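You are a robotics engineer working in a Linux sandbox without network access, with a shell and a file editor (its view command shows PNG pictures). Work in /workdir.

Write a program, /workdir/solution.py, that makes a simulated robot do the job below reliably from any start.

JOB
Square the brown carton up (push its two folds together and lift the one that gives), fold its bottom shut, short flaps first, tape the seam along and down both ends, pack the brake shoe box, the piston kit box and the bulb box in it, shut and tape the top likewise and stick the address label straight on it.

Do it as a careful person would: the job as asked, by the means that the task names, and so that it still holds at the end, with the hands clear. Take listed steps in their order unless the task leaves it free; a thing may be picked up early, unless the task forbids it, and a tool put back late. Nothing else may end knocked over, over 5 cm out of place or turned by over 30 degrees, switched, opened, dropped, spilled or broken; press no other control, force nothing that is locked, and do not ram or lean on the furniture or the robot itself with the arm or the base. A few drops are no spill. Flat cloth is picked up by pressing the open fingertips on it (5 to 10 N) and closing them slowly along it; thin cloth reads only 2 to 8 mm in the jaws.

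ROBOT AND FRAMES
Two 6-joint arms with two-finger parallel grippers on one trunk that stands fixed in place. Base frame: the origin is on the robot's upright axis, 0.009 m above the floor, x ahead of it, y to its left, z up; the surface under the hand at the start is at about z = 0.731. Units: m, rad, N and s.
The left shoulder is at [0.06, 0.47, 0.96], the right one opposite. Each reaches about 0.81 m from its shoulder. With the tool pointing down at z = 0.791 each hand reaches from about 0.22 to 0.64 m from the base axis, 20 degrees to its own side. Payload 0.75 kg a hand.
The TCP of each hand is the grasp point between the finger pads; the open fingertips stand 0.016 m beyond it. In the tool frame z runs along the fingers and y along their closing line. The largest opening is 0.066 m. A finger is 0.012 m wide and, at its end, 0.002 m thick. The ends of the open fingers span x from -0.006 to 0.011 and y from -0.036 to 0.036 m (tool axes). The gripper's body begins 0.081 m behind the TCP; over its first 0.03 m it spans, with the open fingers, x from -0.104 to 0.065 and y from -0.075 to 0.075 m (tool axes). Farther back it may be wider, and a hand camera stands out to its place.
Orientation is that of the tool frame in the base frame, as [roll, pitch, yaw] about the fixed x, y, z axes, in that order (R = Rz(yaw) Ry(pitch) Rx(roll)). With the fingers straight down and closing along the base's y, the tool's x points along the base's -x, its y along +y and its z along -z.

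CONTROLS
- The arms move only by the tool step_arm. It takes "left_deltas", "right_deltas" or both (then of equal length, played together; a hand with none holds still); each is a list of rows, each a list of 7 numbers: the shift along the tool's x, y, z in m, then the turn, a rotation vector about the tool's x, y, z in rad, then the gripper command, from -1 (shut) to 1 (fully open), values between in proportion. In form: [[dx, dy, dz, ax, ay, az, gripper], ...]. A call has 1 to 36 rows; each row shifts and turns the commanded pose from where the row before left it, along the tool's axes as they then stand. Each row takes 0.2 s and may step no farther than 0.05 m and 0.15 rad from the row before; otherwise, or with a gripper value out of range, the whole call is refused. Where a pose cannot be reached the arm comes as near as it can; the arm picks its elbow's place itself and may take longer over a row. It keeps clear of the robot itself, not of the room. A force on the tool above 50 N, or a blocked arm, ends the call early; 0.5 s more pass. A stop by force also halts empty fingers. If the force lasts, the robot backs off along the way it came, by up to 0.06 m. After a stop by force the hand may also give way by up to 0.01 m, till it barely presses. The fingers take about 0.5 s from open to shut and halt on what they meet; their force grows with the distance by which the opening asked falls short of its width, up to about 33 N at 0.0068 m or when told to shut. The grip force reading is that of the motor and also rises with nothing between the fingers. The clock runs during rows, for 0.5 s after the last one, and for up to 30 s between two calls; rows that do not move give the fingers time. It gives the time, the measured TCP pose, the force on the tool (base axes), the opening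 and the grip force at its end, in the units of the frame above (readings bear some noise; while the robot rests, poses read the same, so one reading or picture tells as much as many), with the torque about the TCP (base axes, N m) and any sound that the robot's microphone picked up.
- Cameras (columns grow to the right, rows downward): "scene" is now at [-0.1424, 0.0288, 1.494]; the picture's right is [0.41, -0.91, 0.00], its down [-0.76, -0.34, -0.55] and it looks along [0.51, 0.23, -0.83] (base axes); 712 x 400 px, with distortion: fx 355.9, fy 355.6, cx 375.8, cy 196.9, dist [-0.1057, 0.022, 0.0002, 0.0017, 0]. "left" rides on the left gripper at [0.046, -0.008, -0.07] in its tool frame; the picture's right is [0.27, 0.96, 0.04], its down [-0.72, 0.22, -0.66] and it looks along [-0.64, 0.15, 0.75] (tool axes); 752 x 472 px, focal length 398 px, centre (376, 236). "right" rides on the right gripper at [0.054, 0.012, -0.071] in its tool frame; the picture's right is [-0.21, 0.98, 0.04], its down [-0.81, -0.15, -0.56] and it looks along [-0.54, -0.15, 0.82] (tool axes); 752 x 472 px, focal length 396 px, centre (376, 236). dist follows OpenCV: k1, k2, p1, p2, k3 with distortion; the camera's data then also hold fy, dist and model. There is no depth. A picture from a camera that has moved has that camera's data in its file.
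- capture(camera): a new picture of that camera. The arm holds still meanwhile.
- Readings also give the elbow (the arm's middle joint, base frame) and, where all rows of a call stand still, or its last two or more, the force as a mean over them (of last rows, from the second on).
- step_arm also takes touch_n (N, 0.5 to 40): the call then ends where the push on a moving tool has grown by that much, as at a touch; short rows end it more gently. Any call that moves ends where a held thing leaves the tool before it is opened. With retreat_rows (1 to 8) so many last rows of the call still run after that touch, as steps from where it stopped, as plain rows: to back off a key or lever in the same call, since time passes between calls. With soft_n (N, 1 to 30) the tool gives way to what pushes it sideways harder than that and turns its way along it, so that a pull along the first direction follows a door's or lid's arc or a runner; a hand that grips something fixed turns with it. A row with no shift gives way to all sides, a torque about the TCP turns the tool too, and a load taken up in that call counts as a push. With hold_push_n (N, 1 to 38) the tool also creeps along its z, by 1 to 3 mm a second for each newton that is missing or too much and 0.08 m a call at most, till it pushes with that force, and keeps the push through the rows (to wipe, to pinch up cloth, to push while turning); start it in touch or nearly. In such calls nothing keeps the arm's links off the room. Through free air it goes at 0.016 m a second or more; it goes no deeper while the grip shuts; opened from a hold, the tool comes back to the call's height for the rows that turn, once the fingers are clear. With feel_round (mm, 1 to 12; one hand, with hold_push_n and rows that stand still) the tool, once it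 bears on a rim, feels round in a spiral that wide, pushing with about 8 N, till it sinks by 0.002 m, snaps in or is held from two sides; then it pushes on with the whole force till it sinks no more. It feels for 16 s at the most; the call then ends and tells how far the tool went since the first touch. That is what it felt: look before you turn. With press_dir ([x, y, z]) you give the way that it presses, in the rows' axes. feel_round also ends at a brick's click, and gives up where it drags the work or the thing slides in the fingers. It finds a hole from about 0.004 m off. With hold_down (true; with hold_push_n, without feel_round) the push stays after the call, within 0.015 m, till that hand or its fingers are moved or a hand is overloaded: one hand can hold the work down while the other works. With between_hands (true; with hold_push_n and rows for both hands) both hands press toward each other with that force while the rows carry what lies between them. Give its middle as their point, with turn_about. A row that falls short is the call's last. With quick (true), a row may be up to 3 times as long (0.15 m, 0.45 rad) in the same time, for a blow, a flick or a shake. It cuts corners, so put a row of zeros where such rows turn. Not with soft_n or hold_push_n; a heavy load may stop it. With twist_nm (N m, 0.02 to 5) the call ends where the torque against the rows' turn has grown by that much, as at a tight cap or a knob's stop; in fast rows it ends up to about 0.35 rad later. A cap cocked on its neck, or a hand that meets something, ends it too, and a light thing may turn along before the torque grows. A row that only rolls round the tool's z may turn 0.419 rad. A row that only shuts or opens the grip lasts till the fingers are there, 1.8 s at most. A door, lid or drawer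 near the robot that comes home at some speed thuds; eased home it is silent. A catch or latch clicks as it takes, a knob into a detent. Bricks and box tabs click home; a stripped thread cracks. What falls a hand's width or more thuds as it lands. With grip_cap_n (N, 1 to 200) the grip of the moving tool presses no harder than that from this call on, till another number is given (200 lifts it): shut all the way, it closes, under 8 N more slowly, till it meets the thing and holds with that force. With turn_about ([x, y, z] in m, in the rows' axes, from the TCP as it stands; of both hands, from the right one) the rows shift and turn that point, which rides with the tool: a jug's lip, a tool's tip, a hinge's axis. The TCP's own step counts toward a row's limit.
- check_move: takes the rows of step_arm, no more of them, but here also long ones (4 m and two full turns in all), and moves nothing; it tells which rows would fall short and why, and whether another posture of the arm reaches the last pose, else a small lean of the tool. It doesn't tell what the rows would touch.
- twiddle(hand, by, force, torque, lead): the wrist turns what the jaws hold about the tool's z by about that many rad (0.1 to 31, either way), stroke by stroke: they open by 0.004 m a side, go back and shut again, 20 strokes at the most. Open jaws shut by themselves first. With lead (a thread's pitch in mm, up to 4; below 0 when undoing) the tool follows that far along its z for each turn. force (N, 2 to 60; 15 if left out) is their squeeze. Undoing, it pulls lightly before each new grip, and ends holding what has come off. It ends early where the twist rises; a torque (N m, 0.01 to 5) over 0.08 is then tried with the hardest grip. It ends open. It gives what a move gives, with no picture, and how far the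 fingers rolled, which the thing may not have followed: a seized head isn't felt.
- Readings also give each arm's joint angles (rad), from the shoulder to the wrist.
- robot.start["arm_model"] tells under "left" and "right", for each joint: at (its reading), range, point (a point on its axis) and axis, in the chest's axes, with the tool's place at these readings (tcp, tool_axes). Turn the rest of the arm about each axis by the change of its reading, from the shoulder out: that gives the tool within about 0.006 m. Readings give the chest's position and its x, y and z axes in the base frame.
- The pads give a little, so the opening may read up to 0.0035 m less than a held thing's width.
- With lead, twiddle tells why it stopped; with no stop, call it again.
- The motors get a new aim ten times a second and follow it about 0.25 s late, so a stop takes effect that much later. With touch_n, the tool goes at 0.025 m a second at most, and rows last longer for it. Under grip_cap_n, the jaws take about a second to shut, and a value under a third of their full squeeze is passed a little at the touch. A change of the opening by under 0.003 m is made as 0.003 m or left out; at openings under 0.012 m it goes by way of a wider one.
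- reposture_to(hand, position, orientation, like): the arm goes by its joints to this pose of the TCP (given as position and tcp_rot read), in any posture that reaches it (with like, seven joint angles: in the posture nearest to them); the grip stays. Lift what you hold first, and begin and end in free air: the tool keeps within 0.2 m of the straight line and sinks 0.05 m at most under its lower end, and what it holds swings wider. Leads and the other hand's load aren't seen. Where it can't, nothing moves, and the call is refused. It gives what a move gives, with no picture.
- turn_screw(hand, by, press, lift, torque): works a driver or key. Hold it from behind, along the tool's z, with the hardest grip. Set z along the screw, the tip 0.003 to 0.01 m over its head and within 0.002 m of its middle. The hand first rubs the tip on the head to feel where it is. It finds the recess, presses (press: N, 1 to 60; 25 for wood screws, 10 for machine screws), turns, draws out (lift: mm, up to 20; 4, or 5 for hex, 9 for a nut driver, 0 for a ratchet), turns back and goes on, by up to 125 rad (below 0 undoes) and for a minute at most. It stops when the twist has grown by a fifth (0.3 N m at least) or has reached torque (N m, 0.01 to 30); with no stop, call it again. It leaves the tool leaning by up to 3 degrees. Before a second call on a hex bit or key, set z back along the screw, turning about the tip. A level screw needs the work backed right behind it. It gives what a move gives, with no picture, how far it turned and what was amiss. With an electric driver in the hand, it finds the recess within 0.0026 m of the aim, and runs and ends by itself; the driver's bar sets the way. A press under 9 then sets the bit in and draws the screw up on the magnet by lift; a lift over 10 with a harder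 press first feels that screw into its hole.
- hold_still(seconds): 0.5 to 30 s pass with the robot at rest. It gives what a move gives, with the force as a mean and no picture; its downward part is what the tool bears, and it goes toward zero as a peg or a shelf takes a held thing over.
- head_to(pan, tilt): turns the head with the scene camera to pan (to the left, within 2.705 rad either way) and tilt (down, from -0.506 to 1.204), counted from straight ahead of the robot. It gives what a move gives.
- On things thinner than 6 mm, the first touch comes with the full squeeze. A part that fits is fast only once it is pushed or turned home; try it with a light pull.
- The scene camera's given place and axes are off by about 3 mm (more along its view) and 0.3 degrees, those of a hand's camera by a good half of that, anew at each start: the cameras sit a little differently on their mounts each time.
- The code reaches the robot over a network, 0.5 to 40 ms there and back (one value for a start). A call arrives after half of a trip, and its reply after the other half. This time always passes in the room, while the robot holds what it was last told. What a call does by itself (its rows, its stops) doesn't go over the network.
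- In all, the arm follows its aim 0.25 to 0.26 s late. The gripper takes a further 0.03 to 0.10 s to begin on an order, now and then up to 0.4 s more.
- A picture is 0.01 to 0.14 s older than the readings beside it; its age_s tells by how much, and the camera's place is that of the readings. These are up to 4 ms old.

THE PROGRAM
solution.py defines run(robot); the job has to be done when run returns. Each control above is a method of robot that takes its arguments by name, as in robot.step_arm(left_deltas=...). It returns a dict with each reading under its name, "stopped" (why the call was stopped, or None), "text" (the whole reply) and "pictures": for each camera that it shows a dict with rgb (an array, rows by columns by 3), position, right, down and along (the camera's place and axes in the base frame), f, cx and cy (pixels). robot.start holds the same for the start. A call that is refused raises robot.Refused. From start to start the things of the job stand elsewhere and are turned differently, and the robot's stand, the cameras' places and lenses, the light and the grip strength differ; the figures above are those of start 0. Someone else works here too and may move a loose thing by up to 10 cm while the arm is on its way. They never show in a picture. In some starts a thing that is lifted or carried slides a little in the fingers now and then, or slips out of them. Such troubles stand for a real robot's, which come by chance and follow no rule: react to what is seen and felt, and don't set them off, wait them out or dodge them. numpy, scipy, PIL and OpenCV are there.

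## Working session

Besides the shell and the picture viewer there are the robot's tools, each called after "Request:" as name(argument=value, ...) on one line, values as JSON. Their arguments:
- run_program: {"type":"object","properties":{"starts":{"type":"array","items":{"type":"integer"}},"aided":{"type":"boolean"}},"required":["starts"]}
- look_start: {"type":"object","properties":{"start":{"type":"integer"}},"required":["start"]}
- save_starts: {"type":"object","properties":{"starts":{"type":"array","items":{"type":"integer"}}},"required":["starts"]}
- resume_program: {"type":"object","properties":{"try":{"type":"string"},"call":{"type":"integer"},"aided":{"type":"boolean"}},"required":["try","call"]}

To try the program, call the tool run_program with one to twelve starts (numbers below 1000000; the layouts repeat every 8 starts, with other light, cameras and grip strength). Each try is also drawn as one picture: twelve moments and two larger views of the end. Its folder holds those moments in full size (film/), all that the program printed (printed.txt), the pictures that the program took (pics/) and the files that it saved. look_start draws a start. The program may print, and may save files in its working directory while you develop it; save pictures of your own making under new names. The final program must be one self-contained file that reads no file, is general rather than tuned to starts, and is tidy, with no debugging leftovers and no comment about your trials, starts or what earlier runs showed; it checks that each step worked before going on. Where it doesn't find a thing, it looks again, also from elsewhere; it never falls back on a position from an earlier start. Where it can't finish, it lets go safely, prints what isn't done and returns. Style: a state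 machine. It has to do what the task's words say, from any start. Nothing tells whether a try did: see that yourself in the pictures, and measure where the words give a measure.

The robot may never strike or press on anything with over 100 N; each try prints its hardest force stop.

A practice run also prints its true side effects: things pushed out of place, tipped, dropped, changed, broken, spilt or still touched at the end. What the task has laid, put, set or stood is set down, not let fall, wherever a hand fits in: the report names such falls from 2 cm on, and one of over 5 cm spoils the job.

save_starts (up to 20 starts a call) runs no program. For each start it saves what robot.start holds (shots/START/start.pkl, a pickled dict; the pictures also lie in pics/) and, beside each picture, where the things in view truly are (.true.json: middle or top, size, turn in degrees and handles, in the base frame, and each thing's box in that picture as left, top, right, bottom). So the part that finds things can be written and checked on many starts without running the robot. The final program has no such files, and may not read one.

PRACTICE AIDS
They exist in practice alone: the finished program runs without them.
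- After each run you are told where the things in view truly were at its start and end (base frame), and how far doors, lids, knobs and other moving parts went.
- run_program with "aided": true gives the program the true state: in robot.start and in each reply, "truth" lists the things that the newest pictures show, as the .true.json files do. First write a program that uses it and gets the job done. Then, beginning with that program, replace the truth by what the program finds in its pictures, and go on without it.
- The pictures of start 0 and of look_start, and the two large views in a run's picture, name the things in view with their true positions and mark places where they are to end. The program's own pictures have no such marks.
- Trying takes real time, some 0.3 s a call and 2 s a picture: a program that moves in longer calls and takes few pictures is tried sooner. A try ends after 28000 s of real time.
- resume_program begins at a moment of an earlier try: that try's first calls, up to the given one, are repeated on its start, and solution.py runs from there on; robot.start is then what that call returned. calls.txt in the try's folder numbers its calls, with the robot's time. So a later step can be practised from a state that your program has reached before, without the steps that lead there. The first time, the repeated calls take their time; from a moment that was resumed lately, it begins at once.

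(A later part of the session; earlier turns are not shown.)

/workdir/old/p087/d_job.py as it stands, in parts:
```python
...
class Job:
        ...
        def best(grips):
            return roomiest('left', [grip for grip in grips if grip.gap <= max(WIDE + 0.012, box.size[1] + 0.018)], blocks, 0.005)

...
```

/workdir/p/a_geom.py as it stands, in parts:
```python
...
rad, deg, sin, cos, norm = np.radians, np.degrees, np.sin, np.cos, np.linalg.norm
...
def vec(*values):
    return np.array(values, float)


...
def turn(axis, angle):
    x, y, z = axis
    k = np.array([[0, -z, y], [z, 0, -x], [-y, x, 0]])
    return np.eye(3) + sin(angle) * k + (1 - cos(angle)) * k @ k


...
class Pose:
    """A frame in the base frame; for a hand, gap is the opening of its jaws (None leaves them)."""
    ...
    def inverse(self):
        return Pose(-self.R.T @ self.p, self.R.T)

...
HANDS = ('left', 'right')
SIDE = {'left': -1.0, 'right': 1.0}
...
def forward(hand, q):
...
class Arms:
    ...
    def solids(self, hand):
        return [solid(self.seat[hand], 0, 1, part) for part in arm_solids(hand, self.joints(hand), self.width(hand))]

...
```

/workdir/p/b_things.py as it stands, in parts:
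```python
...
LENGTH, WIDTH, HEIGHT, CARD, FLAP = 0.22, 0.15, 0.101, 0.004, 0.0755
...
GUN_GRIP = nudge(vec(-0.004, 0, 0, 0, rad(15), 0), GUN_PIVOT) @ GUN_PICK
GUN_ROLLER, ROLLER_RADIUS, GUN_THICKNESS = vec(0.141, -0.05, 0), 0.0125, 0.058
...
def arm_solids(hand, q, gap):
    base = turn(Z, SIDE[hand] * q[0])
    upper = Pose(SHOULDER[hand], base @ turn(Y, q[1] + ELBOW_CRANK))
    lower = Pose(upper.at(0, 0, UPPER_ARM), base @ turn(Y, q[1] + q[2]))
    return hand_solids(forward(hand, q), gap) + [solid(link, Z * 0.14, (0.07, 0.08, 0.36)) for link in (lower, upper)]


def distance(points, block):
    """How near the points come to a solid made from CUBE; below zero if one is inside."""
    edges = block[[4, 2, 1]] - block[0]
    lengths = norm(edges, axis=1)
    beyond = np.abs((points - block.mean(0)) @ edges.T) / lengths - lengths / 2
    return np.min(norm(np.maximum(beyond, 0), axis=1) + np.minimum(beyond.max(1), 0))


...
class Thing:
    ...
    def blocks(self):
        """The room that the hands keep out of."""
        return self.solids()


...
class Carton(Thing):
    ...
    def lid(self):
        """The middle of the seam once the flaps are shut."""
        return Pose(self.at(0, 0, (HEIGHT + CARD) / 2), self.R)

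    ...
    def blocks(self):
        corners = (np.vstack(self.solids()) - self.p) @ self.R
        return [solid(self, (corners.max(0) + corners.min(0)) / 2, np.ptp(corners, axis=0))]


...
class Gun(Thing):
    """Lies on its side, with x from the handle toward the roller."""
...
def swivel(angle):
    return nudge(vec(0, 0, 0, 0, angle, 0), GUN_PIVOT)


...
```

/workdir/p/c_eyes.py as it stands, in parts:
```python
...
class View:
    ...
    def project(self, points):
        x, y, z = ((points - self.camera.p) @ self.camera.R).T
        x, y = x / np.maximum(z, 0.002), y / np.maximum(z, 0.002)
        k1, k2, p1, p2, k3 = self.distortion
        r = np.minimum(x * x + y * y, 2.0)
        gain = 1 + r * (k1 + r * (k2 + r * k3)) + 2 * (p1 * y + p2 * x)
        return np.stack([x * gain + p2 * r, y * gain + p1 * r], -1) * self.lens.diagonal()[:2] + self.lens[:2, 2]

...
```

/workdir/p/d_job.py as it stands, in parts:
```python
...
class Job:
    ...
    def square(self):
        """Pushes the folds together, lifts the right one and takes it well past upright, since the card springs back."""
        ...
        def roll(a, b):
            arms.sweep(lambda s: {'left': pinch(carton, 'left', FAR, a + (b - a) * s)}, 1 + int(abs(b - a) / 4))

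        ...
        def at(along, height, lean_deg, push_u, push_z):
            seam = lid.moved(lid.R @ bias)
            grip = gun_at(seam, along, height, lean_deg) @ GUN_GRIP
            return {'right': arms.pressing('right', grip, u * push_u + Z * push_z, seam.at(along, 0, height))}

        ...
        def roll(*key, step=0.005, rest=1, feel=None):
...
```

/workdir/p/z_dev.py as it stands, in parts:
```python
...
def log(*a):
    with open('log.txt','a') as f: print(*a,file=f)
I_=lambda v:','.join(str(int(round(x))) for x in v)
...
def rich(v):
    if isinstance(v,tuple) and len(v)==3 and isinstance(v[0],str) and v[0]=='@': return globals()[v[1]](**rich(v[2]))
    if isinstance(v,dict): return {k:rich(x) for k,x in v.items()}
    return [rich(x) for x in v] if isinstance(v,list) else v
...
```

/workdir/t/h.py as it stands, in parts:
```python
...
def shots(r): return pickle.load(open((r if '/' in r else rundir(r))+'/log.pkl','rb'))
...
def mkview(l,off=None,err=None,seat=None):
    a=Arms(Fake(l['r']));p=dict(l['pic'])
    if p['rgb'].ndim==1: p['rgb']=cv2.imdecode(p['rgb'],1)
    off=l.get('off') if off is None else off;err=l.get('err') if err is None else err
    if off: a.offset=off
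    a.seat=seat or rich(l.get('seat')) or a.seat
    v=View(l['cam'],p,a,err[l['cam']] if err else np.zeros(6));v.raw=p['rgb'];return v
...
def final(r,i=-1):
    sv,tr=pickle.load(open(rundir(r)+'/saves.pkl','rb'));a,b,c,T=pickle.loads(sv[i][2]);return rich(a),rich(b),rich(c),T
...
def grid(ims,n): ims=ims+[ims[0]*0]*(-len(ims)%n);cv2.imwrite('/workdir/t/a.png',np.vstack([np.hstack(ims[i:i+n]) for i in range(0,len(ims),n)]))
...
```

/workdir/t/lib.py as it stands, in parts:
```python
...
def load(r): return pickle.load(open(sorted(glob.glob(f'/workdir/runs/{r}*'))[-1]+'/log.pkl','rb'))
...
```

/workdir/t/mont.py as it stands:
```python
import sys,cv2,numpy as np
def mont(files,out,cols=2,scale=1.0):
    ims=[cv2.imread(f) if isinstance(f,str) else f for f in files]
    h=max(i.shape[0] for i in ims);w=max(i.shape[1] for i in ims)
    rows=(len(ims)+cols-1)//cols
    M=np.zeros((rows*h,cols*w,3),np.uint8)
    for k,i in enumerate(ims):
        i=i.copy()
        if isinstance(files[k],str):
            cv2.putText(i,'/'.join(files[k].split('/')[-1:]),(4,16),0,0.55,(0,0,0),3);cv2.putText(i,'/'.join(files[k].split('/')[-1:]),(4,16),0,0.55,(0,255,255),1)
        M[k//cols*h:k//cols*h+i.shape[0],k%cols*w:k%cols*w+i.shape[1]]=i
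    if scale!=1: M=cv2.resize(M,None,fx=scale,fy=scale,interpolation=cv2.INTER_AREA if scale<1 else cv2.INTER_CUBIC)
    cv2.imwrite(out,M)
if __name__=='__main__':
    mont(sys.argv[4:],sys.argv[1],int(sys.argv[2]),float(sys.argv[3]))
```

```bash
cd /workdir && python3 - <<'E'
exec(open('t/h.py').read())
prev=None
for i,l in enumerate(shots('140_start104')):
    for t in l['truth'] or []:
        if 'leaflet' in t['name']:
            c=(I_(vec(*t['centre'])*1000),t.get('yaw'))
            if c!=prev: print(i,l['n'],l['tag'],c,t.get('size'))
            prev=c
E
./LG 140_start104 55 66 300 | sed 's/sq90 tb90 tf90 tl90//; /inhand/d' | cut -c1-260
```

```text
4 13 survey ('722,-213,864', -102.0) [0.42, 0.193, 0.265]
111 516 tape ('723,-212,864', -102.0) [0.42, 0.193, 0.265]
145 720 tape ('602,-132,893', -124.0) [0.42, 0.193, 0.265]
148 753 look carton ('593,-115,854', -122.0) [0.42, 0.193, 0.265]
149 759 look tape gun ('612,-158,824', -106.0) [0.42, 0.193, 0.265]
152 779 look carton ('651,-134,823', -124.0) [0.42, 0.193, 0.265]
153 781 tape ('618,-85,844', -138.0) [0.42, 0.193, 0.265]
156 820 look carton ('564,-73,847', -138.0) [0.42, 0.193, 0.265]
158 850 look carton ('575,-90,831', -135.0) [0.42, 0.193, 0.265]
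== 55 take_gun
  [141] look tape (406,-457,763,-71) by(-1,-1,-1) 0 0.95 |  tr90 bro(486,-89,783)-59/90
  [142] look tape (407,-456,763,-71) by(1,1,-1) 0 0.76 r(369,-404,841) lag(0,0,-2) w34 |  bro(486,-89,783)-59/90 confirm
   around r(369,-401,749) lag(2,-1,0) w34 |
== 56 right_gun
  [143] look carto(423,-129,784,-59) by(0,1,0) 90,90,91,98,90,90 0.93 r(392,-471,1051) lag(1,1,-1) w19 |  bro(486,-89,783)-59/90 droop57
  [143] beside r(458,-263,980) lag(0,0,1) w19 |
  [143] righted r(455,-263,998) lag(-1,1,0) w19 |
== 57 tape
  [144] look carto(423,-129,784,-59) by(0,0,0) 90,90,92,102,90,90 0.94 r(642,-474,1398) lag(-1,-1,-2) w18 |  bro(486,-89,783)-59/90 droop16
  aside 0 0.01
  [145] TROUBLE the tape gun does not hang straight in the jaws r(587,-371,1033) lag(-1,1,0) w19 |
== 58 recover
== 59 check_place
  [146] look carto(422,-129,784,-58) by(-1,0,0) 89,80,86,66,88,90 0.94 |  tr90 bro(485,-88,783)-59/90
== 60 hold_flaps
  [147] look carto(422,-129,784,-58) by(0,1,0) 90,81,87,85,88,90 0.99 |  tr90 bro(485,-88,783)-59/90
  [147] shut l(422,-68,854) lag(0,1,-10) w0 r(408,-167,851) lag(0,-7,-11) w0 | -2,0,0 -4,-2,1
  [148] look carto(422,-129,784,-59) by(0,0,0) 90,90,90,93,90,90 0.99 |  tr90 bro(485,-88,783)-59/90
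  [148] open l(406,-79,861) lag(-5,-1,-10) w52 | -2,5,0
  [148] pressed l(399,-82,853) lag(-7,4,-26) w52 | -3,3,-1
== 61 take_gun
  [149] look tape (405,-466,763,-68) by(-2,-10,1) 0 0.87 |  tr90 bro(485,-88,783)-59/90
  [150] look tape (406,-465,763,-69) by(1,1,-1) 0 0.74 r(366,-413,841) lag(0,0,-2) w34 |  tr90 bro(485,-88,783)-59/90 confirm
   around r(368,-412,751) lag(0,-1,-2) w34 |
== 62 right_gun
  [151] look carto(423,-129,784,-58) by(1,0,0) 90,90,89,93,90,90 0.77 r(391,-478,1050) lag(2,-1,-1) w20 |  tr90 bro(485,-88,783)-59/90 droop58
  [151] beside r(459,-265,983) lag(0,2,-3) w19 |
  [151] righted r(460,-276,1005) lag(-6,14,-7) w19 |
== 63 tape
  [152] look carto(422,-128,784,-58) by(-1,1,0) 89,90,90,94,90,90 0.74 r(638,-475,1403) lag(3,0,-6) w19 |  tr90 bro(485,-88,783)-59/90 droop11
  aside 32 0.15
  [153] TROUBLE the roller has caught on the carton r(512,-272,1083) lag(-24,43,-1) w29 |
  roll 146,-41>8,-21,-2 126,-43>5,-24,-3 126,-40>8,-24,-6 126,-26>6,-20,-5 126,-12>5,-18,-6 126,-3>5,-15,-6 130,32>12,-9,-4 103,32>60,-10,0!
== 64 recover
== 65 check_place
  [154] look carto(360,-85,784,-47) by(-62,43,12) 89,53,88,55,88,90 0.70 l(326,350,1121) lag(4,0,-1) w66 |  tr90 bro(415,-32,784)-48/90
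== 66 shift
  [155] look carto(360,-85,784,-47) by(0,0,0) 89,58,88,58,88,90 0.71 |  tr90 bro(415,-32,784)-48/90
  [156] look carto(359,-84,784,-47) by(-1,1,0) 90,63,88,63,88,90 0.74 l(244,38,928) lag(1,0,0) w43 r(475,-208,928) lag(1,0,-1) w43 |  tr90 bro(415,-32,783)-48/90 confirm
  STOP 822 stopped in row 3 (right hand): the force on the tool passed its limit at 87 N (the readings are from after the stop); the commanded pose is now the measured one
  note 822 ["left hand out of reach, approached as far as the arm can: row 3 (row 3: the arm would meet the robot's body; short by 0.012 m and 0.017 rad)"]
  [156] TROUBLE stopped in row 3 (right hand): the force on the tool passed its limit at 87 N (the readings are from after the stop); the commanded pose is now the measured one l(262,22,851) lag(0,0,-1) w43 r(476,-197,910) lag(0,0,0) w41 |
```

```bash
cd /workdir && python3 t/v.py -r 140_start104 -i=110,111,144,145,146,148 -n 2 -s 1; python3 - <<'E'
import pickle
sv,tr=pickle.load(open('/workdir/runs/140_start104/saves.pkl','rb'))
print([(i,s[0],s[1]) for i,s in enumerate(sv) if s[0] in('take_gun','right_gun','tape')])
E
```

```text
[(9, 'take_gun', 161), (10, 'right_gun', 170), (11, 'tape', 182), (15, 'take_gun', 223), (16, 'right_gun', 231), (17, 'tape', 243), (37, 'take_gun', 493), (38, 'right_gun', 501), (39, 'tape', 513), (46, 'take_gun', 595), (47, 'right_gun', 603), (48, 'tape', 615), (55, 'take_gun', 697), (56, 'right_gun', 705), (57, 'tape', 717), (61, 'take_gun', 758), (62, 'right_gun', 766), (63, 'tape', 778)]
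```

View /workdir/t/a.png

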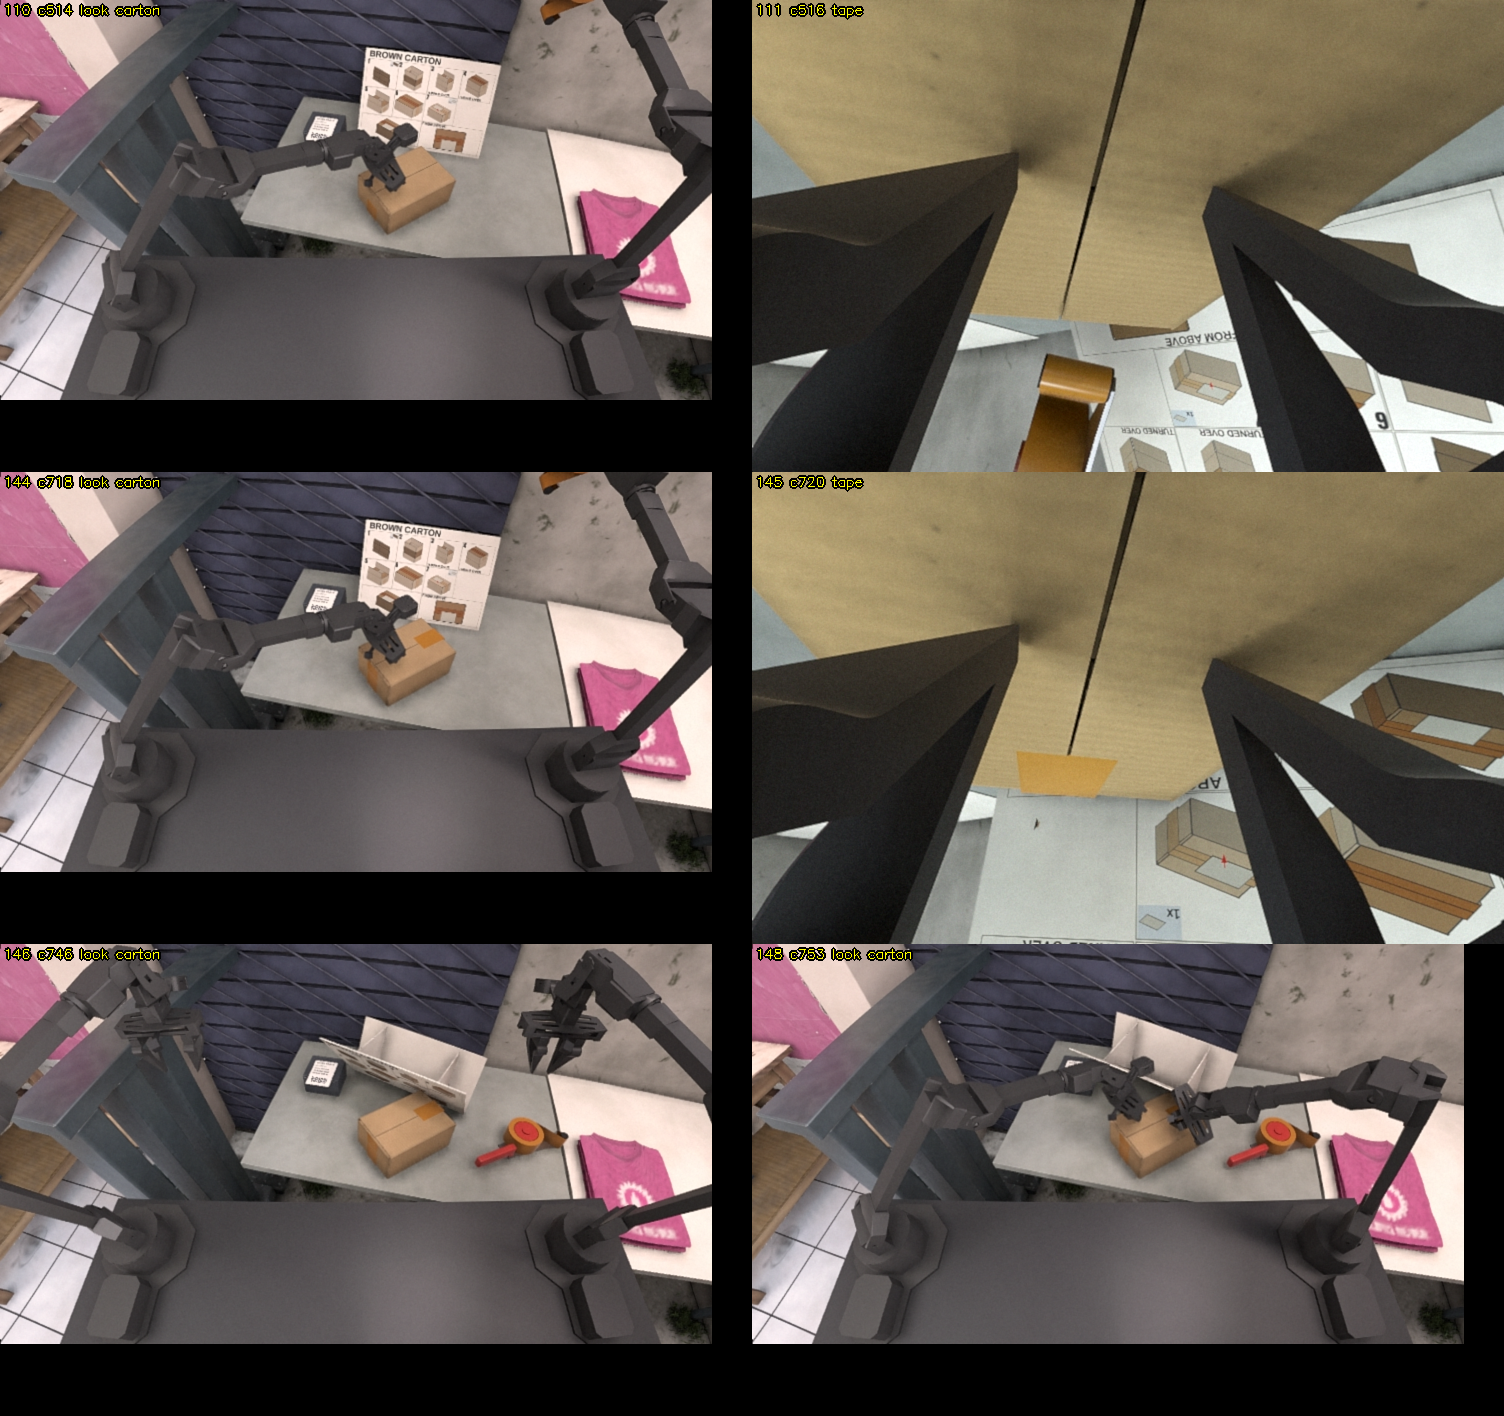

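```bash
cd /workdir && sed -n '/^def solid(/,/^@dataclass/p' p/b_things.py | head -70; cat > t/lf.py <<'E'
exec(open('/workdir/t/h.py').read())
def leaflet(d):
    for l in shots(d):
        for t in l['truth'] or []:
            if 'leaflet' in t['name']:
                P=Pose(vec(*t['centre']),turn(Z,rad(t['yaw'])));a,b,c=vec(*t['size'])/2;s=np.sign(P.R[0,1])
                return np.array([P.at(x,s*y,z) for x in(-a,a) for y,z in((-b,-c),(b,-c),(-b+0.08,c),(-b+0.1,c))])
def gap(solids,B):
    E=ConvexHull(B).equations
    return min(np.max(s@E[:,:3].T+E[:,3],axis=1).min() for s in solids)
def gunsolids(q,droop=0):
    g=forward('right',q)@GUN_GRIP.inverse()@swivel(rad(droop));return Gun(g.p,g.R).blocks()
if __name__=='__main__':
  for d in sorted(glob.glob(f'/workdir/runs/{sys.argv[1]}_*')):
    B=leaflet(d);sv,tr=pickle.load(open(d+'/saves.pkl','rb'));off=final(d.split('/')[-1])[1]['offset'];best={};prev=None
    for n,st,a,r in tr:
        if prev:
            for h in HANDS:
                q0,q1=prev[h][0]+off[h],a[h][0]+off[h]
                if np.abs(q1-q0).max()<1e-4: continue
                for s in np.linspace(0,1,2+int(np.abs(q1-q0).max()/0.15)):
                    q=q0+(q1-q0)*s;S=arm_solids(h,q,0.04)
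                    if h=='right' and st in('tape','lift_gun'): S=S+gunsolids(q)
                    if h=='right' and st in('right_gun','put_gun') and 0.015<r['right_gripper_width']<0.025: S=S+gunsolids(q)+(gunsolids(q,57) if abs((forward(h,q)@GUN_GRIP.inverse()).R[2,2])>0.4 else [])
                    g=gap(S,B)
                    if g<best.get(st,(9,))[0]: best[st]=(g,h[0],n)
        prev=a
    print(d.split('/')[-1],I_(B.mean(0)*1000),*[f'{k}:{v[0]*1000:.0f}{v[1]}@{v[2]}' for k,v in best.items() if v[0]<0.05])
E
python3 t/lf.py 140
```

```text
def solid(frame, middle, size, form=CUBE):
    return frame.p + (middle + form * size) @ frame.R.T


def hand_solids(pose, gap):
    fingers = [solid(pose, Y * side * gap / 2, (1, side, 1), FINGER) for side in (-1, 1)]
    return fingers + [solid(pose, (0.004, 0, -0.092), (0.041, 0.15, 0.025)), solid(pose, (0.045, 0, -0.084), (0.041, 0.042, 0.022)),
                      solid(pose, 0, 1, MOTOR), solid(pose, (-0.005, 0, -0.165), (0.066, 0.06, 0.14))]


@cache
def hand_points(gap):
    """Spots along the edges of a hand, in its own axes."""
    faces = np.vstack([part[ConvexHull(part).simplices] for part in hand_solids(Pose(np.zeros(3), np.eye(3)), gap)])
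    return np.unique(np.linspace(faces, np.roll(faces, 1, 1), 9).reshape(-1, 3).round(4), axis=0)


def arm_solids(hand, q, gap):
    base = turn(Z, SIDE[hand] * q[0])
    upper = Pose(SHOULDER[hand], base @ turn(Y, q[1] + ELBOW_CRANK))
    lower = Pose(upper.at(0, 0, UPPER_ARM), base @ turn(Y, q[1] + q[2]))
    return hand_solids(forward(hand, q), gap) + [solid(link, Z * 0.14, (0.07, 0.08, 0.36)) for link in (lower, upper)]


def distance(points, block):
    """How near the points come to a solid made from CUBE; below zero if one is inside."""
    edges = block[[4, 2, 1]] - block[0]
    lengths = norm(edges, axis=1)
    beyond = np.abs((points - block.mean(0)) @ edges.T) / lengths - lengths / 2
    return np.min(norm(np.maximum(beyond, 0), axis=1) + np.minimum(beyond.max(1), 0))


def room(hand, pose, blocks):
    """The least of a hand pose's margins: to the end of its reach, to its joints' ends and to the blocks."""
    reach = spare_reach(hand, pose) - 0.008
    joints = max(map(joint_room, postures(hand, pose))) / 6 if reach > 0 else reach
    points = solid(pose, 0, 1, hand_points(round(pose.gap or 0, 3)))
    return min(reach, joints, *(distance(points, block) for block in (DECK, *blocks)))


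def roomiest(hand, poses, blocks, enough=0.008):
    """The first of the poses that has enough room, or else the one with the most."""
    return max(poses, key=lambda pose: min(room(hand, pose, blocks), enough))


@dataclass
140_start102 713,-251,868 stand:-6r@83 true_up:-2r@97 fold_short:3r@389 right_gun:17r@452 tape:-36r@462 put_gun:-4r@504 tip_over:39r@244 shift:-15r@378
140_start103 713,-245,866 stand:-1r@83 true_up:6r@97 fold_short:6r@389 right_gun:20r@457 tape:-30r@462 put_gun:1r@504 shift:-8r@378
140_start104 719,-212,864 stand:3r@87 true_up:22r@97 fold_short:11r@442 right_gun:19r@612 tape:-26r@719 recover:-12r@825 put_gun:-3r@659 shift:-1r@852
140_start105 686,-20,881 stand:13r@87 true_up:38r@100 fold_short:15r@383 right_gun:32r@452 tape:36r@457 put_gun:-4r@499 shift:24r@373
140_start106 791,-141,866 tape:45r@185 put_gun:47r@229
140_start107 698,-19,866 stand:32r@87 fold_short:22r@387 right_gun:32r@455 tape:35r@460 put_gun:1r@502 shift:30r@374
140_start108 741,-189,878 stand:-10r@87 true_up:19r@99 fold_short:31r@413 right_gun:30r@481 tape:-15r@486 put_gun:4r@528 shift:20r@403
140_start109 792,-138,879 stand:48r@86 tape:34r@469 put_gun:29r@231
140_start110 713,-251,868 stand:-6r@83 true_up:2r@97 fold_short:45r@106 right_gun:49r@170
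140_start111 713,-245,866 stand:-1r@83 true_up:8r@97 fold_short:9r@389 right_gun:20r@457 tape:-29r@462 put_gun:2r@504 shift:-8r@378
```

```bash
cd /workdir && cat > /tmp/a.py <<'E'
__name__='x'
exec(open('/workdir/t/lf.py').read())
d='/workdir/runs/140_start104';L=shots(d);v=mkview(L[110]);B=leaflet(d)
t=[t for l in L for t in l['truth'] or [] if 'leaflet' in t['name']][0];P=Pose(vec(*t['centre']),turn(Z,rad(t['yaw'])));print(t)
for px,z in(((366,47),.9965),((499,64),.9965),((481,158),.7315)):
    r=least_squares(lambda p:v.project(vec(*p,z))-px,[.7,-.2]).x;print(px,r,P.inverse().at(*r,z))
ims=[]
for i,l in enumerate(L[:22]):
    if any('leaflet' in t['name'] for t in l['truth'] or []):
        v=mkview(l);im=v.raw[...,::-1].copy()
        for p in v.project(B): cv2.circle(im,tuple(np.int32(p)),4,(0,0,255),-1)
        ims.append(cv2.resize(im,(500,314)))
grid(ims[:6],3)
E
python3 /tmp/a.py
```

```text
{'name': 'carton leaflet', 'centre': [0.722, -0.213, 0.864], 'size': [0.42, 0.193, 0.265], 'yaw': -102.0, 'tilt': 0, 'foot_top_z': [0.731, 0.996]}
(366, 47) [ 0.8232 -0.0167] [-0.2131  0.0582  0.1325]
(499, 64) [ 0.7444 -0.4271] [0.2047 0.0664 0.1325]
(481, 158) [ 0.5955 -0.4119] [ 0.2209 -0.0824 -0.1325]
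```

View /workdir/t/a.png

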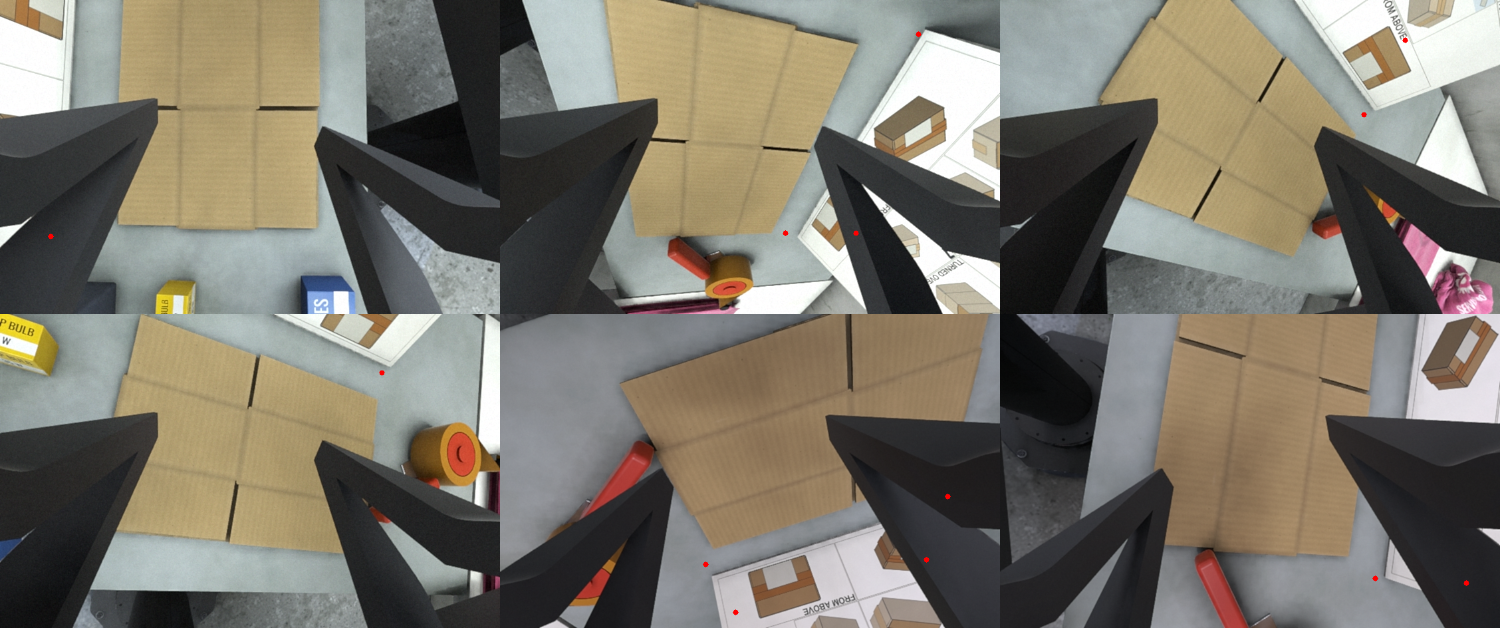

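```bash
cd /workdir && sed -i 's/((-b,-c),(b,-c),(-b+0.08,c),(-b+0.1,c))/((-0.087,-c),(b,-c),(0.06,c),(0.068,c))/; s/0.15)):/0.08)):/' t/lf.py && python3 t/lf.py 140
```

```text
140_start102 749,-261,868 stand:28r@83 true_up:40r@97 fold_short:43r@389 tape:-14r@183 put_gun:42r@226 shift:12r@379
140_start103 749,-254,866 stand:34r@83 true_up:50r@97 fold_short:48r@389 tape:-5r@469 shift:20r@379
140_start104 756,-220,864 stand:36r@87 tape:12r@619 recover:46r@825 shift:31r@431
140_start105 723,-19,881 stand:33r@87 fold_short:45r@383 tape:40r@462 put_gun:16r@503 shift:45r@373
140_start106 828,-147,866 put_gun:49r@229
140_start107 735,-19,866 fold_short:49r@386 tape:42r@466 put_gun:38r@502 shift:48r@375
140_start108 777,-199,878 stand:27r@87 true_up:45r@97 fold_short:50r@413 tape:2r@488 shift:34r@401
140_start109 829,-143,879
140_start110 749,-261,868 stand:28r@83 true_up:44r@97
140_start111 749,-254,866 stand:34r@83 tape:-6r@469 shift:20r@379
```

```bash
cd /workdir && cat > /tmp/a.py <<'E'
__name__='x'
exec(open('/workdir/t/lf.py').read())
def dense(s):
    f=s[ConvexHull(s).simplices];return np.linspace(f,np.roll(f,1,1),7).reshape(-1,3)
for n0 in (102,103,104,108,105):
    d=f'/workdir/runs/140_start{n0}';B=leaflet(d);sv,tr=pickle.load(open(d+'/saves.pkl','rb'));off=final(d.split('/')[-1])[1]['offset'];prev=None;h='right';k=0
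    E=ConvexHull(B).equations
    for n,st,a,r in tr:
        k=k+1 if st=='tape' else 0
        if prev and 0<k<9 and n<560:
            q0,q1=prev[h][0]+off[h],a[h][0]+off[h];best=(9,)
            for s in np.linspace(0,1,2+int(np.abs(q1-q0).max()/0.08)):
                q=q0+(q1-q0)*s;g=forward('right',q)@GUN_GRIP.inverse();G=Gun(g.p,g.R);S=arm_solids(h,q,0.02)+G.solids()+G.blocks()[3:]
                for i,x in enumerate(S):
                    x=dense(x);e=np.max(x@E[:,:3].T+E[:,3],axis=1);j=e.argmin()
                    if e[j]<best[0]: best=(e[j],round(s,2),'f f body cam motor wrist fore upper handle drum head'.split()[i],I_(x[j]*1000))
            if best[0]<0.03: print(n0,n,k,round(best[0]*1000),*best[1:])
        prev=a
E
python3 /tmp/a.py
```

```text
102 182 2 -2 1.0 handle 642,-448,845
102 183 3 -2 1.0 handle 640,-439,843
102 184 4 -2 0.0 handle 640,-439,843
102 185 5 1 0.0 handle 639,-437,846
102 186 6 8 0.0 handle 639,-437,860
102 187 7 15 0.0 handle 638,-437,875
102 188 8 20 0.0 handle 638,-437,884
102 462 1 5 0.66 head 682,-445,934
102 464 2 9 1.0 drum 600,-366,762
102 465 3 9 0.0 drum 600,-366,762
102 466 4 28 0.0 drum 588,-344,770
102 467 5 18 1.0 handle 641,-442,888
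102 468 6 5 1.0 handle 645,-447,871
102 469 7 -3 1.0 handle 649,-448,861
102 470 8 -3 0.0 handle 649,-448,861
103 182 2 7 1.0 handle 636,-450,850
103 183 3 7 0.0 handle 636,-450,850
103 184 4 8 0.0 handle 634,-441,849
103 185 5 13 0.0 handle 631,-437,852
103 186 6 20 0.0 handle 631,-436,866
103 187 7 26 0.0 handle 631,-437,880
103 462 1 12 0.66 head 678,-449,936
103 464 2 12 1.0 drum 601,-366,767
103 465 3 12 0.0 drum 601,-366,767
103 467 5 27 1.0 handle 638,-438,894
103 468 6 14 1.0 handle 642,-444,876
103 469 7 7 1.0 handle 644,-446,865
103 470 8 7 0.0 handle 644,-446,865
104 249 4 29 1.0 handle 623,-436,853
104 250 5 28 1.0 handle 624,-435,855
104 251 6 28 0.0 handle 624,-435,855
104 515 1 14 0.72 head 673,-429,911
104 517 2 24 1.0 drum 584,-380,758
104 518 3 24 0.0 drum 584,-380,758
104 522 7 30 1.0 handle 625,-437,859
104 523 8 30 0.0 handle 625,-437,859
108 185 2 21 1.0 f 637,-400,857
108 186 3 21 0.0 f 637,-400,857
108 187 4 26 0.0 handle 632,-403,860
108 486 1 21 0.76 head 674,-404,924
108 488 2 12 1.0 drum 614,-365,782
108 489 3 12 0.0 drum 614,-365,782
108 493 7 29 1.0 handle 640,-410,873
108 494 8 29 0.0 handle 640,-410,873
```

```bash
cd /workdir && cat > /tmp/a.py <<'E'
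__name__='x'
exec(open('/workdir/t/lf.py').read())
cases=[]
for n0 in (102,103,104,105,106,107,108,109):
    d=f'/workdir/runs/140_start{n0}';B=leaflet(d);sv,tr=pickle.load(open(d+'/saves.pkl','rb'));off=final(d.split('/')[-1])[1]['offset'];h='right'
    for i,(n,st,a,r) in enumerate(tr):
        if st=='tape' and tr[i-1][1]=='right_gun' and n<560:
            cases.append((n0,ConvexHull(B).equations,tr[i-5][2][h][0]+off[h],a[h][0]+off[h],arm_solids('left',a['left'][0]+off['left'],.05)))
for c in cases[:4]: print(c[0],np.round(deg(c[2])),np.round(deg(c[3])))
GI=GUN_GRIP.inverse()
def ev(W,cases=cases,full=False):
    T=[];C=[];Lf=[]
    for n0,E,qa,qb,left in cases:
        P=[qa,*rad(W),qb];t=[];c=[];lf=[]
        for a,b in zip(P,P[1:]):
            G=[forward('right',a+(b-a)*s)@GI for s in np.linspace(0,1,9)]
            x=[deg(np.arcsin(g.R[2,2])) for g in G];t.append((min(x),max(x)))
            if full:
                pts=np.vstack([np.vstack(Gun(g.p,g.R).blocks()) for g in G]);c.append(np.max(pts@E[:,:3].T+E[:,3],axis=1).min());lf.append(min(distance(pts,s) for s in left if len(s)==8))
        T.append(t);C.append(c);Lf.append(lf)
    T=np.array(T)
    return (np.round(T[...,0].min(0)),np.round(T[...,1].max(0)),np.round(np.min(C,0)*1000),np.round(np.min(Lf,0)*1000)) if full else T
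W0=np.array([[4,8,65,90,12,-100],[4,8,65,90,-12,-100]]);print(*ev(W0,full=True))
def mk(x): return np.array([[4,8,65,x[0],x[1],x[2]],[4,8,65,90,12,x[3]],[4,8,65,90,-12,x[3]],[10,-5,x[4],x[5],x[6],x[7]]])
def cost(x):
    W=mk(x);lean=[(forward('right',rad(q))@GI).R[2,1] for q in W]
    return np.mean(ev(W,cases[:2])**4)**.25+3*np.sum(np.square(lean))+0.002*(x[4]-95)**2
r=minimize(cost,[100,70,-105,-92,95,40,-30,-40],method='Nelder-Mead',options=dict(maxfev=700));W=np.round(mk(r.x));print(W,r.fun);print(*ev(W,full=True))
print([I_((forward('right',rad(q))@GI).at(*GUN_ROLLER)*1000) for q in W])
E
python3 /tmp/a.py
```

```text
102 [   5.   27.   78.   99.  118. -110.] [  6.   7. 121. -23. -55.  50.]
102 [   4.   35.   79.   95.  118. -120.] [  6.  20. 121. -19. -66.  43.]
103 [   5.   25.   80.   98.  117. -111.] [  7.   6. 123. -22. -55.  48.]
103 [   4.   33.   81.   94.  118. -122.] [  5.  19. 122. -19. -66.  43.]
[-2. -2. -7.] [15. -2.  4.] [ 83. 157.   6.] [190. 432. 205.]
[[  4.   8.  65. 111. 107. -68.]
 [  4.   8.  65.  90.  12. -91.]
 [  4.   8.  65.  90. -12. -91.]
 [ 10.  -5.  96.  27. -17. -27.]] 1.6671976511512498
[-0. -2. -2. -2. -3.] [ 2.  1. -2.  1.  1.] [130. 163. 160. 139.  57.] [188. 206. 403. 341. 205.]
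['340,-298,1173', '619,-374,1180', '635,-429,1183', '564,-369,1097']
```

```bash
cd /workdir && python3 - <<'E'
import glob,pickle,re
tot=set();picks=0
for d in sorted(glob.glob('runs/*')):
    try: L=open(d+'/log.txt').read()
    except Exception: continue
    if int(d[5:8])<90: continue
    picks+=len(re.findall(r'== \d+ right_gun',L))
    if 'place_box' in L: tot.add(d.split('start')[1])
    if 'left the tool' in L or 'has slipped' in L:
        sv,tr=pickle.load(open(d+'/saves.pkl','rb'))
        for i,(n,st,a,r) in enumerate(tr):
            if r.get('stopped') and 'left the tool' in r['stopped']:
                h='right' if 'right hand' in r['stopped'] else 'left'
                j=i-1
                while j>0 and tr[j][3][h+'_gripper_force']>2.5: j-=1
                print(d[5:],n,st,'dt %.1f'%(r['time_s']-tr[j+1][3]['time_s']),'z',r[h+'_position'][2],'w',tr[i-1][3][h+'_gripper_width'],r[h+'_gripper_width'],'F',tr[i-1][3][h+'_gripper_force'],r.get('heard'),len([s for s in sv if s[0]=='pick_box' and s[1]<n]))
print(len(tot),picks)
E
sed -n '160,175p' runs/140_start110/calls.txt | cut -c1-200
```

```text
115_start41 292 pick_box dt 2.8 z 0.8311 w 0.0525 0.0249 F 8.6 None 1
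125_start51 298 pick_box dt 3.6 z 0.8512 w 0.0587 0.0246 F 7.3 None 1
125_start51 344 pick_box dt 2.9 z 0.8432 w 0.0587 0.0299 F 8.2 None 3
132_start58 353 pick_box dt 4.4 z 0.8255 w 0.0376 0.0053 F 4.5 None 4
140_start110 171 right_gun dt 12.9 z 1.0737 w 0.0195 0.0 F 28.1 thud 0
41 148
160 324.9 s step_arm
161 324.9 s capture
162 326.0 s step_arm
163 328.4 s step_arm
164 329.7 s step_arm
165 331.6 s step_arm
166 336.8 s step_arm
167 336.8 s capture
168 338.6 s step_arm
169 340.8 s step_arm
170 342.9 s step_arm
171 344.5 s step_arm
172 345.3 s reposture_to
173 346.0 s reposture_to
174 347.5 s step_arm
175 348.5 s step_arm
```

```bash
cd /workdir && grep -n -A6 "def paleness" p/c_eyes.py; grep -n "paleness" p/*.py; grep -n -A8 "def sample\|def colours" p/c_eyes.py | head -30; cat > /tmp/a.py <<'E'
exec(open('/workdir/t/h.py').read())
out=[]
for d in sorted(glob.glob('/workdir/runs/140_*')+glob.glob('/workdir/runs/132_*')+glob.glob('/workdir/runs/125_*')):
    row=[]
    for l in shots(d):
        if l['tag']!='check_tape': continue
        v=mkview(l);lid=rich(l['job'])['carton'].lid()
        if l['cam']=='scene': a,b=lid.at(-.102,0,0),lid.at(.102,0,0)
        else: e=lid.at(SIDE[l['cam']]*(LENGTH/2+CARD),0,0);a,b=e-Z*.01,e-Z*.032
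        line=np.linspace(a,b,2+int(norm(b-a)/.006));P=line[:,None]+np.outer(np.linspace(-.05,.05,21),lid.R[:,1]);px=v.project(P.reshape(-1,3))
        im=cv2.GaussianBlur(v.raw.astype(np.float32),(0,0),1.0)
        c=np.stack([map_coordinates(im[...,k],px[:,::-1].T,order=1) for k in range(3)],-1).reshape(len(line),21,3)
        out.append((d.split('start')[1],l['cam'],np.median(c[:,8:13],1),np.median(c[:,np.r_[:3,-3:0]],(0,1)),np.median(c[:,:3],1)))
pickle.dump(out,open('/tmp/tp.pkl','wb'))
f=lambda c:(c[...,2]/c[...,0],c[...,1]/c[...,0])
for n,cam,t,r,side in out:
    B,G=[x/y for x,y in zip(f(t),f(r))];Bs,Gs=[x/y for x,y in zip(f(side),f(r))]
    if B.max()>.68 or G.max()>.94 or Gs.min()<.965: print(n,cam,'ref',I_(r),'tape',I_(np.median(t,0)),'B %.2f-%.2f G %.2f-%.2f | bare B %.2f G %.3f'%(B.min(),B.max(),G.min(),G.max(),Bs.min(),Gs.min()))
print(len(out))
E
python3 /tmp/a.py
```

```text
61:    def paleness(self, points):
62-        """The blue that is seen at points, over the red; the tape has much less of it than the card."""
63-        pixels = self.project(points.reshape(-1, 3))
64-        red, blue = (sample(self.rgb[..., plane], pixels, order=1).reshape(points.shape[:-1]) for plane in (0, 2))
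65-        return (blue + 1) / (red + 1)
66-
67-    def outline(self, solids):
p/c_eyes.py:61:    def paleness(self, points):
p/c_eyes.py:240:    paleness = view.paleness(face + np.outer(np.arange(-64, 65) / 1000, axis))
p/c_eyes.py:241:    paleness = np.clip(paleness / np.percentile(paleness, 22), 1, 1.5)
p/c_eyes.py:242:    contrast = np.convolve(paleness, np.r_[[0.1] * 5, [-1 / 49] * 49, [0.1] * 5], 'valid')
p/c_eyes.py:251:    paleness = view.paleness(line[:, None] + np.outer(np.linspace(-0.05, 0.05, 21), across))
p/c_eyes.py:252:    share = np.median(paleness[:, 8:13], axis=1) / np.median(paleness[:, np.r_[:3, -3:0]])
p/c_eyes.py:266:    label, card = (np.median(view.paleness(np.linspace(lid.at(*a), lid.at(*b), 15)))
119:def sample(image, pixels, **options):
120-    return map_coordinates(image, [pixels[..., 1], pixels[..., 0]], **options)
121-
122-
123-def solve(misfit, x, scale):
124-    """Figures of unit spread that leave the least misfit, where strays well beyond scale count for little."""
125-    start = misfit(x)
126-    slope = np.column_stack([misfit(x + step) - start for step in np.eye(len(x)) * 1e-3]) * 1e3
127-    step = np.zeros(len(x))
--
220:    def colours(points):
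221-        pixels = view.project(points.reshape(-1, 3))
222-        planes = [sample(plane, pixels, order=1) for plane in view.rgb.transpose(2, 0, 1)]
223-        return np.stack(planes, -1), sample(view.blind, pixels, order=0) == 0
224-
225-    rgb, seen = colours(middle + np.mgrid[-0.05:0.1:0.01, -0.35:0.35:0.01, 0:1].T)
226-    top = np.median(rgb[seen], axis=0)
227-    strip = np.mgrid[-0.0225:0.025:0.005, -0.35:0.3:0.02, 0:1].T.reshape(-1, 3)
228-
48 right ref 101,79,54 tape 113,76,41 B 0.66-0.68 G 0.85-0.88 | bare B 0.99 G 0.994
50 right ref 99,77,62 tape 107,72,47 B 0.69-0.71 G 0.86-0.86 | bare B 0.99 G 0.992
50 right ref 93,74,58 tape 98,66,43 B 0.70-0.71 G 0.84-0.86 | bare B 0.99 G 0.993
51 right ref 90,71,49 tape 98,70,41 B 0.75-0.77 G 0.89-0.91 | bare B 0.98 G 0.993
51 left ref 90,78,53 tape 88,75,52 B 1.00-1.02 G 1.00-1.00 | bare B 0.99 G 1.000
51 right ref 91,73,49 tape 102,71,38 B 0.66-0.70 G 0.85-0.87 | bare B 1.00 G 0.989
51 left ref 93,81,56 tape 91,79,54 B 0.99-1.03 G 1.00-1.01 | bare B 0.98 G 1.000
52 left ref 151,114,86 tape 145,110,82 B 0.99-1.01 G 0.99-1.00 | bare B 0.99 G 0.991
52 right ref 98,79,60 tape 100,80,61 B 1.00-1.04 G 0.99-1.00 | bare B 1.00 G 0.989
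52 right ref 94,75,57 tape 97,74,54 B 0.75-1.04 G 0.87-1.01 | bare B 1.00 G 0.991
52 right ref 96,77,59 tape 101,77,56 B 0.73-1.03 G 0.86-1.01 | bare B 1.00 G 0.987
52 right ref 93,74,56 tape 96,74,55 B 0.76-1.03 G 0.87-1.00 | bare B 1.00 G 0.988
52 right ref 93,75,56 tape 99,75,54 B 0.77-1.05 G 0.87-1.00 | bare B 1.00 G 0.983
55 right ref 96,85,60 tape 102,77,44 B 0.69-0.70 G 0.86-0.87 | bare B 1.01 G 1.006
55 right ref 88,78,54 tape 92,70,39 B 0.65-0.71 G 0.86-0.87 | bare B 1.02 G 1.007
52 right ref 98,79,61 tape 106,74,47 B 0.72-0.73 G 0.86-0.87 | bare B 1.01 G 1.000
52 right ref 90,74,57 tape 92,65,41 B 0.69-0.71 G 0.86-0.86 | bare B 1.02 G 1.000
56 left ref 129,108,77 tape 129,108,77 B 0.99-1.02 G 0.99-1.00 | bare B 0.99 G 0.994
56 left ref 135,113,81 tape 134,113,80 B 0.99-1.01 G 1.00-1.01 | bare B 0.99 G 0.997
57 right ref 105,81,53 tape 119,79,45 B 0.73-0.75 G 0.86-0.87 | bare B 0.97 G 1.002
57 right ref 97,76,50 tape 113,74,40 B 0.66-0.70 G 0.84-0.85 | bare B 0.99 G 0.994
59 right ref 83,65,49 tape 91,63,38 B 0.71-0.73 G 0.86-0.87 | bare B 0.97 G 0.988
59 right ref 81,64,47 tape 92,62,38 B 0.68-0.71 G 0.84-0.86 | bare B 0.98 G 0.995
60 right ref 116,91,68 tape 129,85,52 B 0.69-0.71 G 0.84-0.85 | bare B 1.01 G 0.995
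60 right ref 109,86,64 tape 117,77,46 B 0.65-0.69 G 0.84-0.85 | bare B 0.99 G 1.000
61 right ref 99,84,61 tape 108,80,49 B 0.72-0.73 G 0.87-0.88 | bare B 1.02 G 1.005
61 right ref 82,71,51 tape 87,65,38 B 0.68-0.70 G 0.85-0.86 | bare B 1.01 G 1.001
62 right ref 101,76,60 tape 112,71,49 B 0.69-0.75 G 0.83-0.85 | bare B 1.01 G 1.006
63 right ref 88,69,45 tape 103,71,41 B 0.75-0.80 G 0.87-0.89 | bare B 1.00 G 0.988
102 right ref 93,79,55 tape 101,75,44 B 0.70-0.76 G 0.86-0.88 | bare B 1.02 G 0.999
102 right ref 96,83,57 tape 103,75,38 B 0.59-0.68 G 0.84-0.86 | bare B 1.02 G 1.000
104 scene ref 191,150,113 tape 190,150,113 B 0.45-1.02 G 0.81-1.01 | bare B 0.98 G 0.995
104 scene ref 191,150,113 tape 189,149,112 B 0.45-1.03 G 0.81-1.01 | bare B 0.98 G 0.994
105 right ref 76,63,45 tape 88,64,42 B 0.82-0.83 G 0.88-0.89 | bare B 0.99 G 1.005
105 right ref 78,66,47 tape 91,65,41 B 0.73-0.78 G 0.83-0.85 | bare B 1.00 G 0.995
106 left ref 153,129,90 tape 155,128,85 B 0.25-0.98 G 0.77-1.00 | bare B 1.00 G 1.001
106 right ref 101,80,46 tape 116,84,47 B 0.83-0.92 G 0.90-0.92 | bare B 1.00 G 0.991
107 right ref 100,80,53 tape 111,76,40 B 0.68-0.70 G 0.84-0.87 | bare B 0.99 G 0.995
107 right ref 93,74,48 tape 105,71,37 B 0.66-0.69 G 0.85-0.86 | bare B 0.98 G 0.987
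108 right ref 103,81,60 tape 113,74,46 B 0.70-0.72 G 0.84-0.85 | bare B 1.00 G 0.996
108 right ref 90,71,51 tape 94,63,39 B 0.72-0.73 G 0.85-0.86 | bare B 1.01 G 1.005
109 right ref 96,78,50 tape 106,75,40 B 0.70-0.72 G 0.86-0.86 | bare B 1.00 G 0.995
109 right ref 92,76,48 tape 97,69,35 B 0.68-0.70 G 0.86-0.87 | bare B 1.01 G 0.999
165
```

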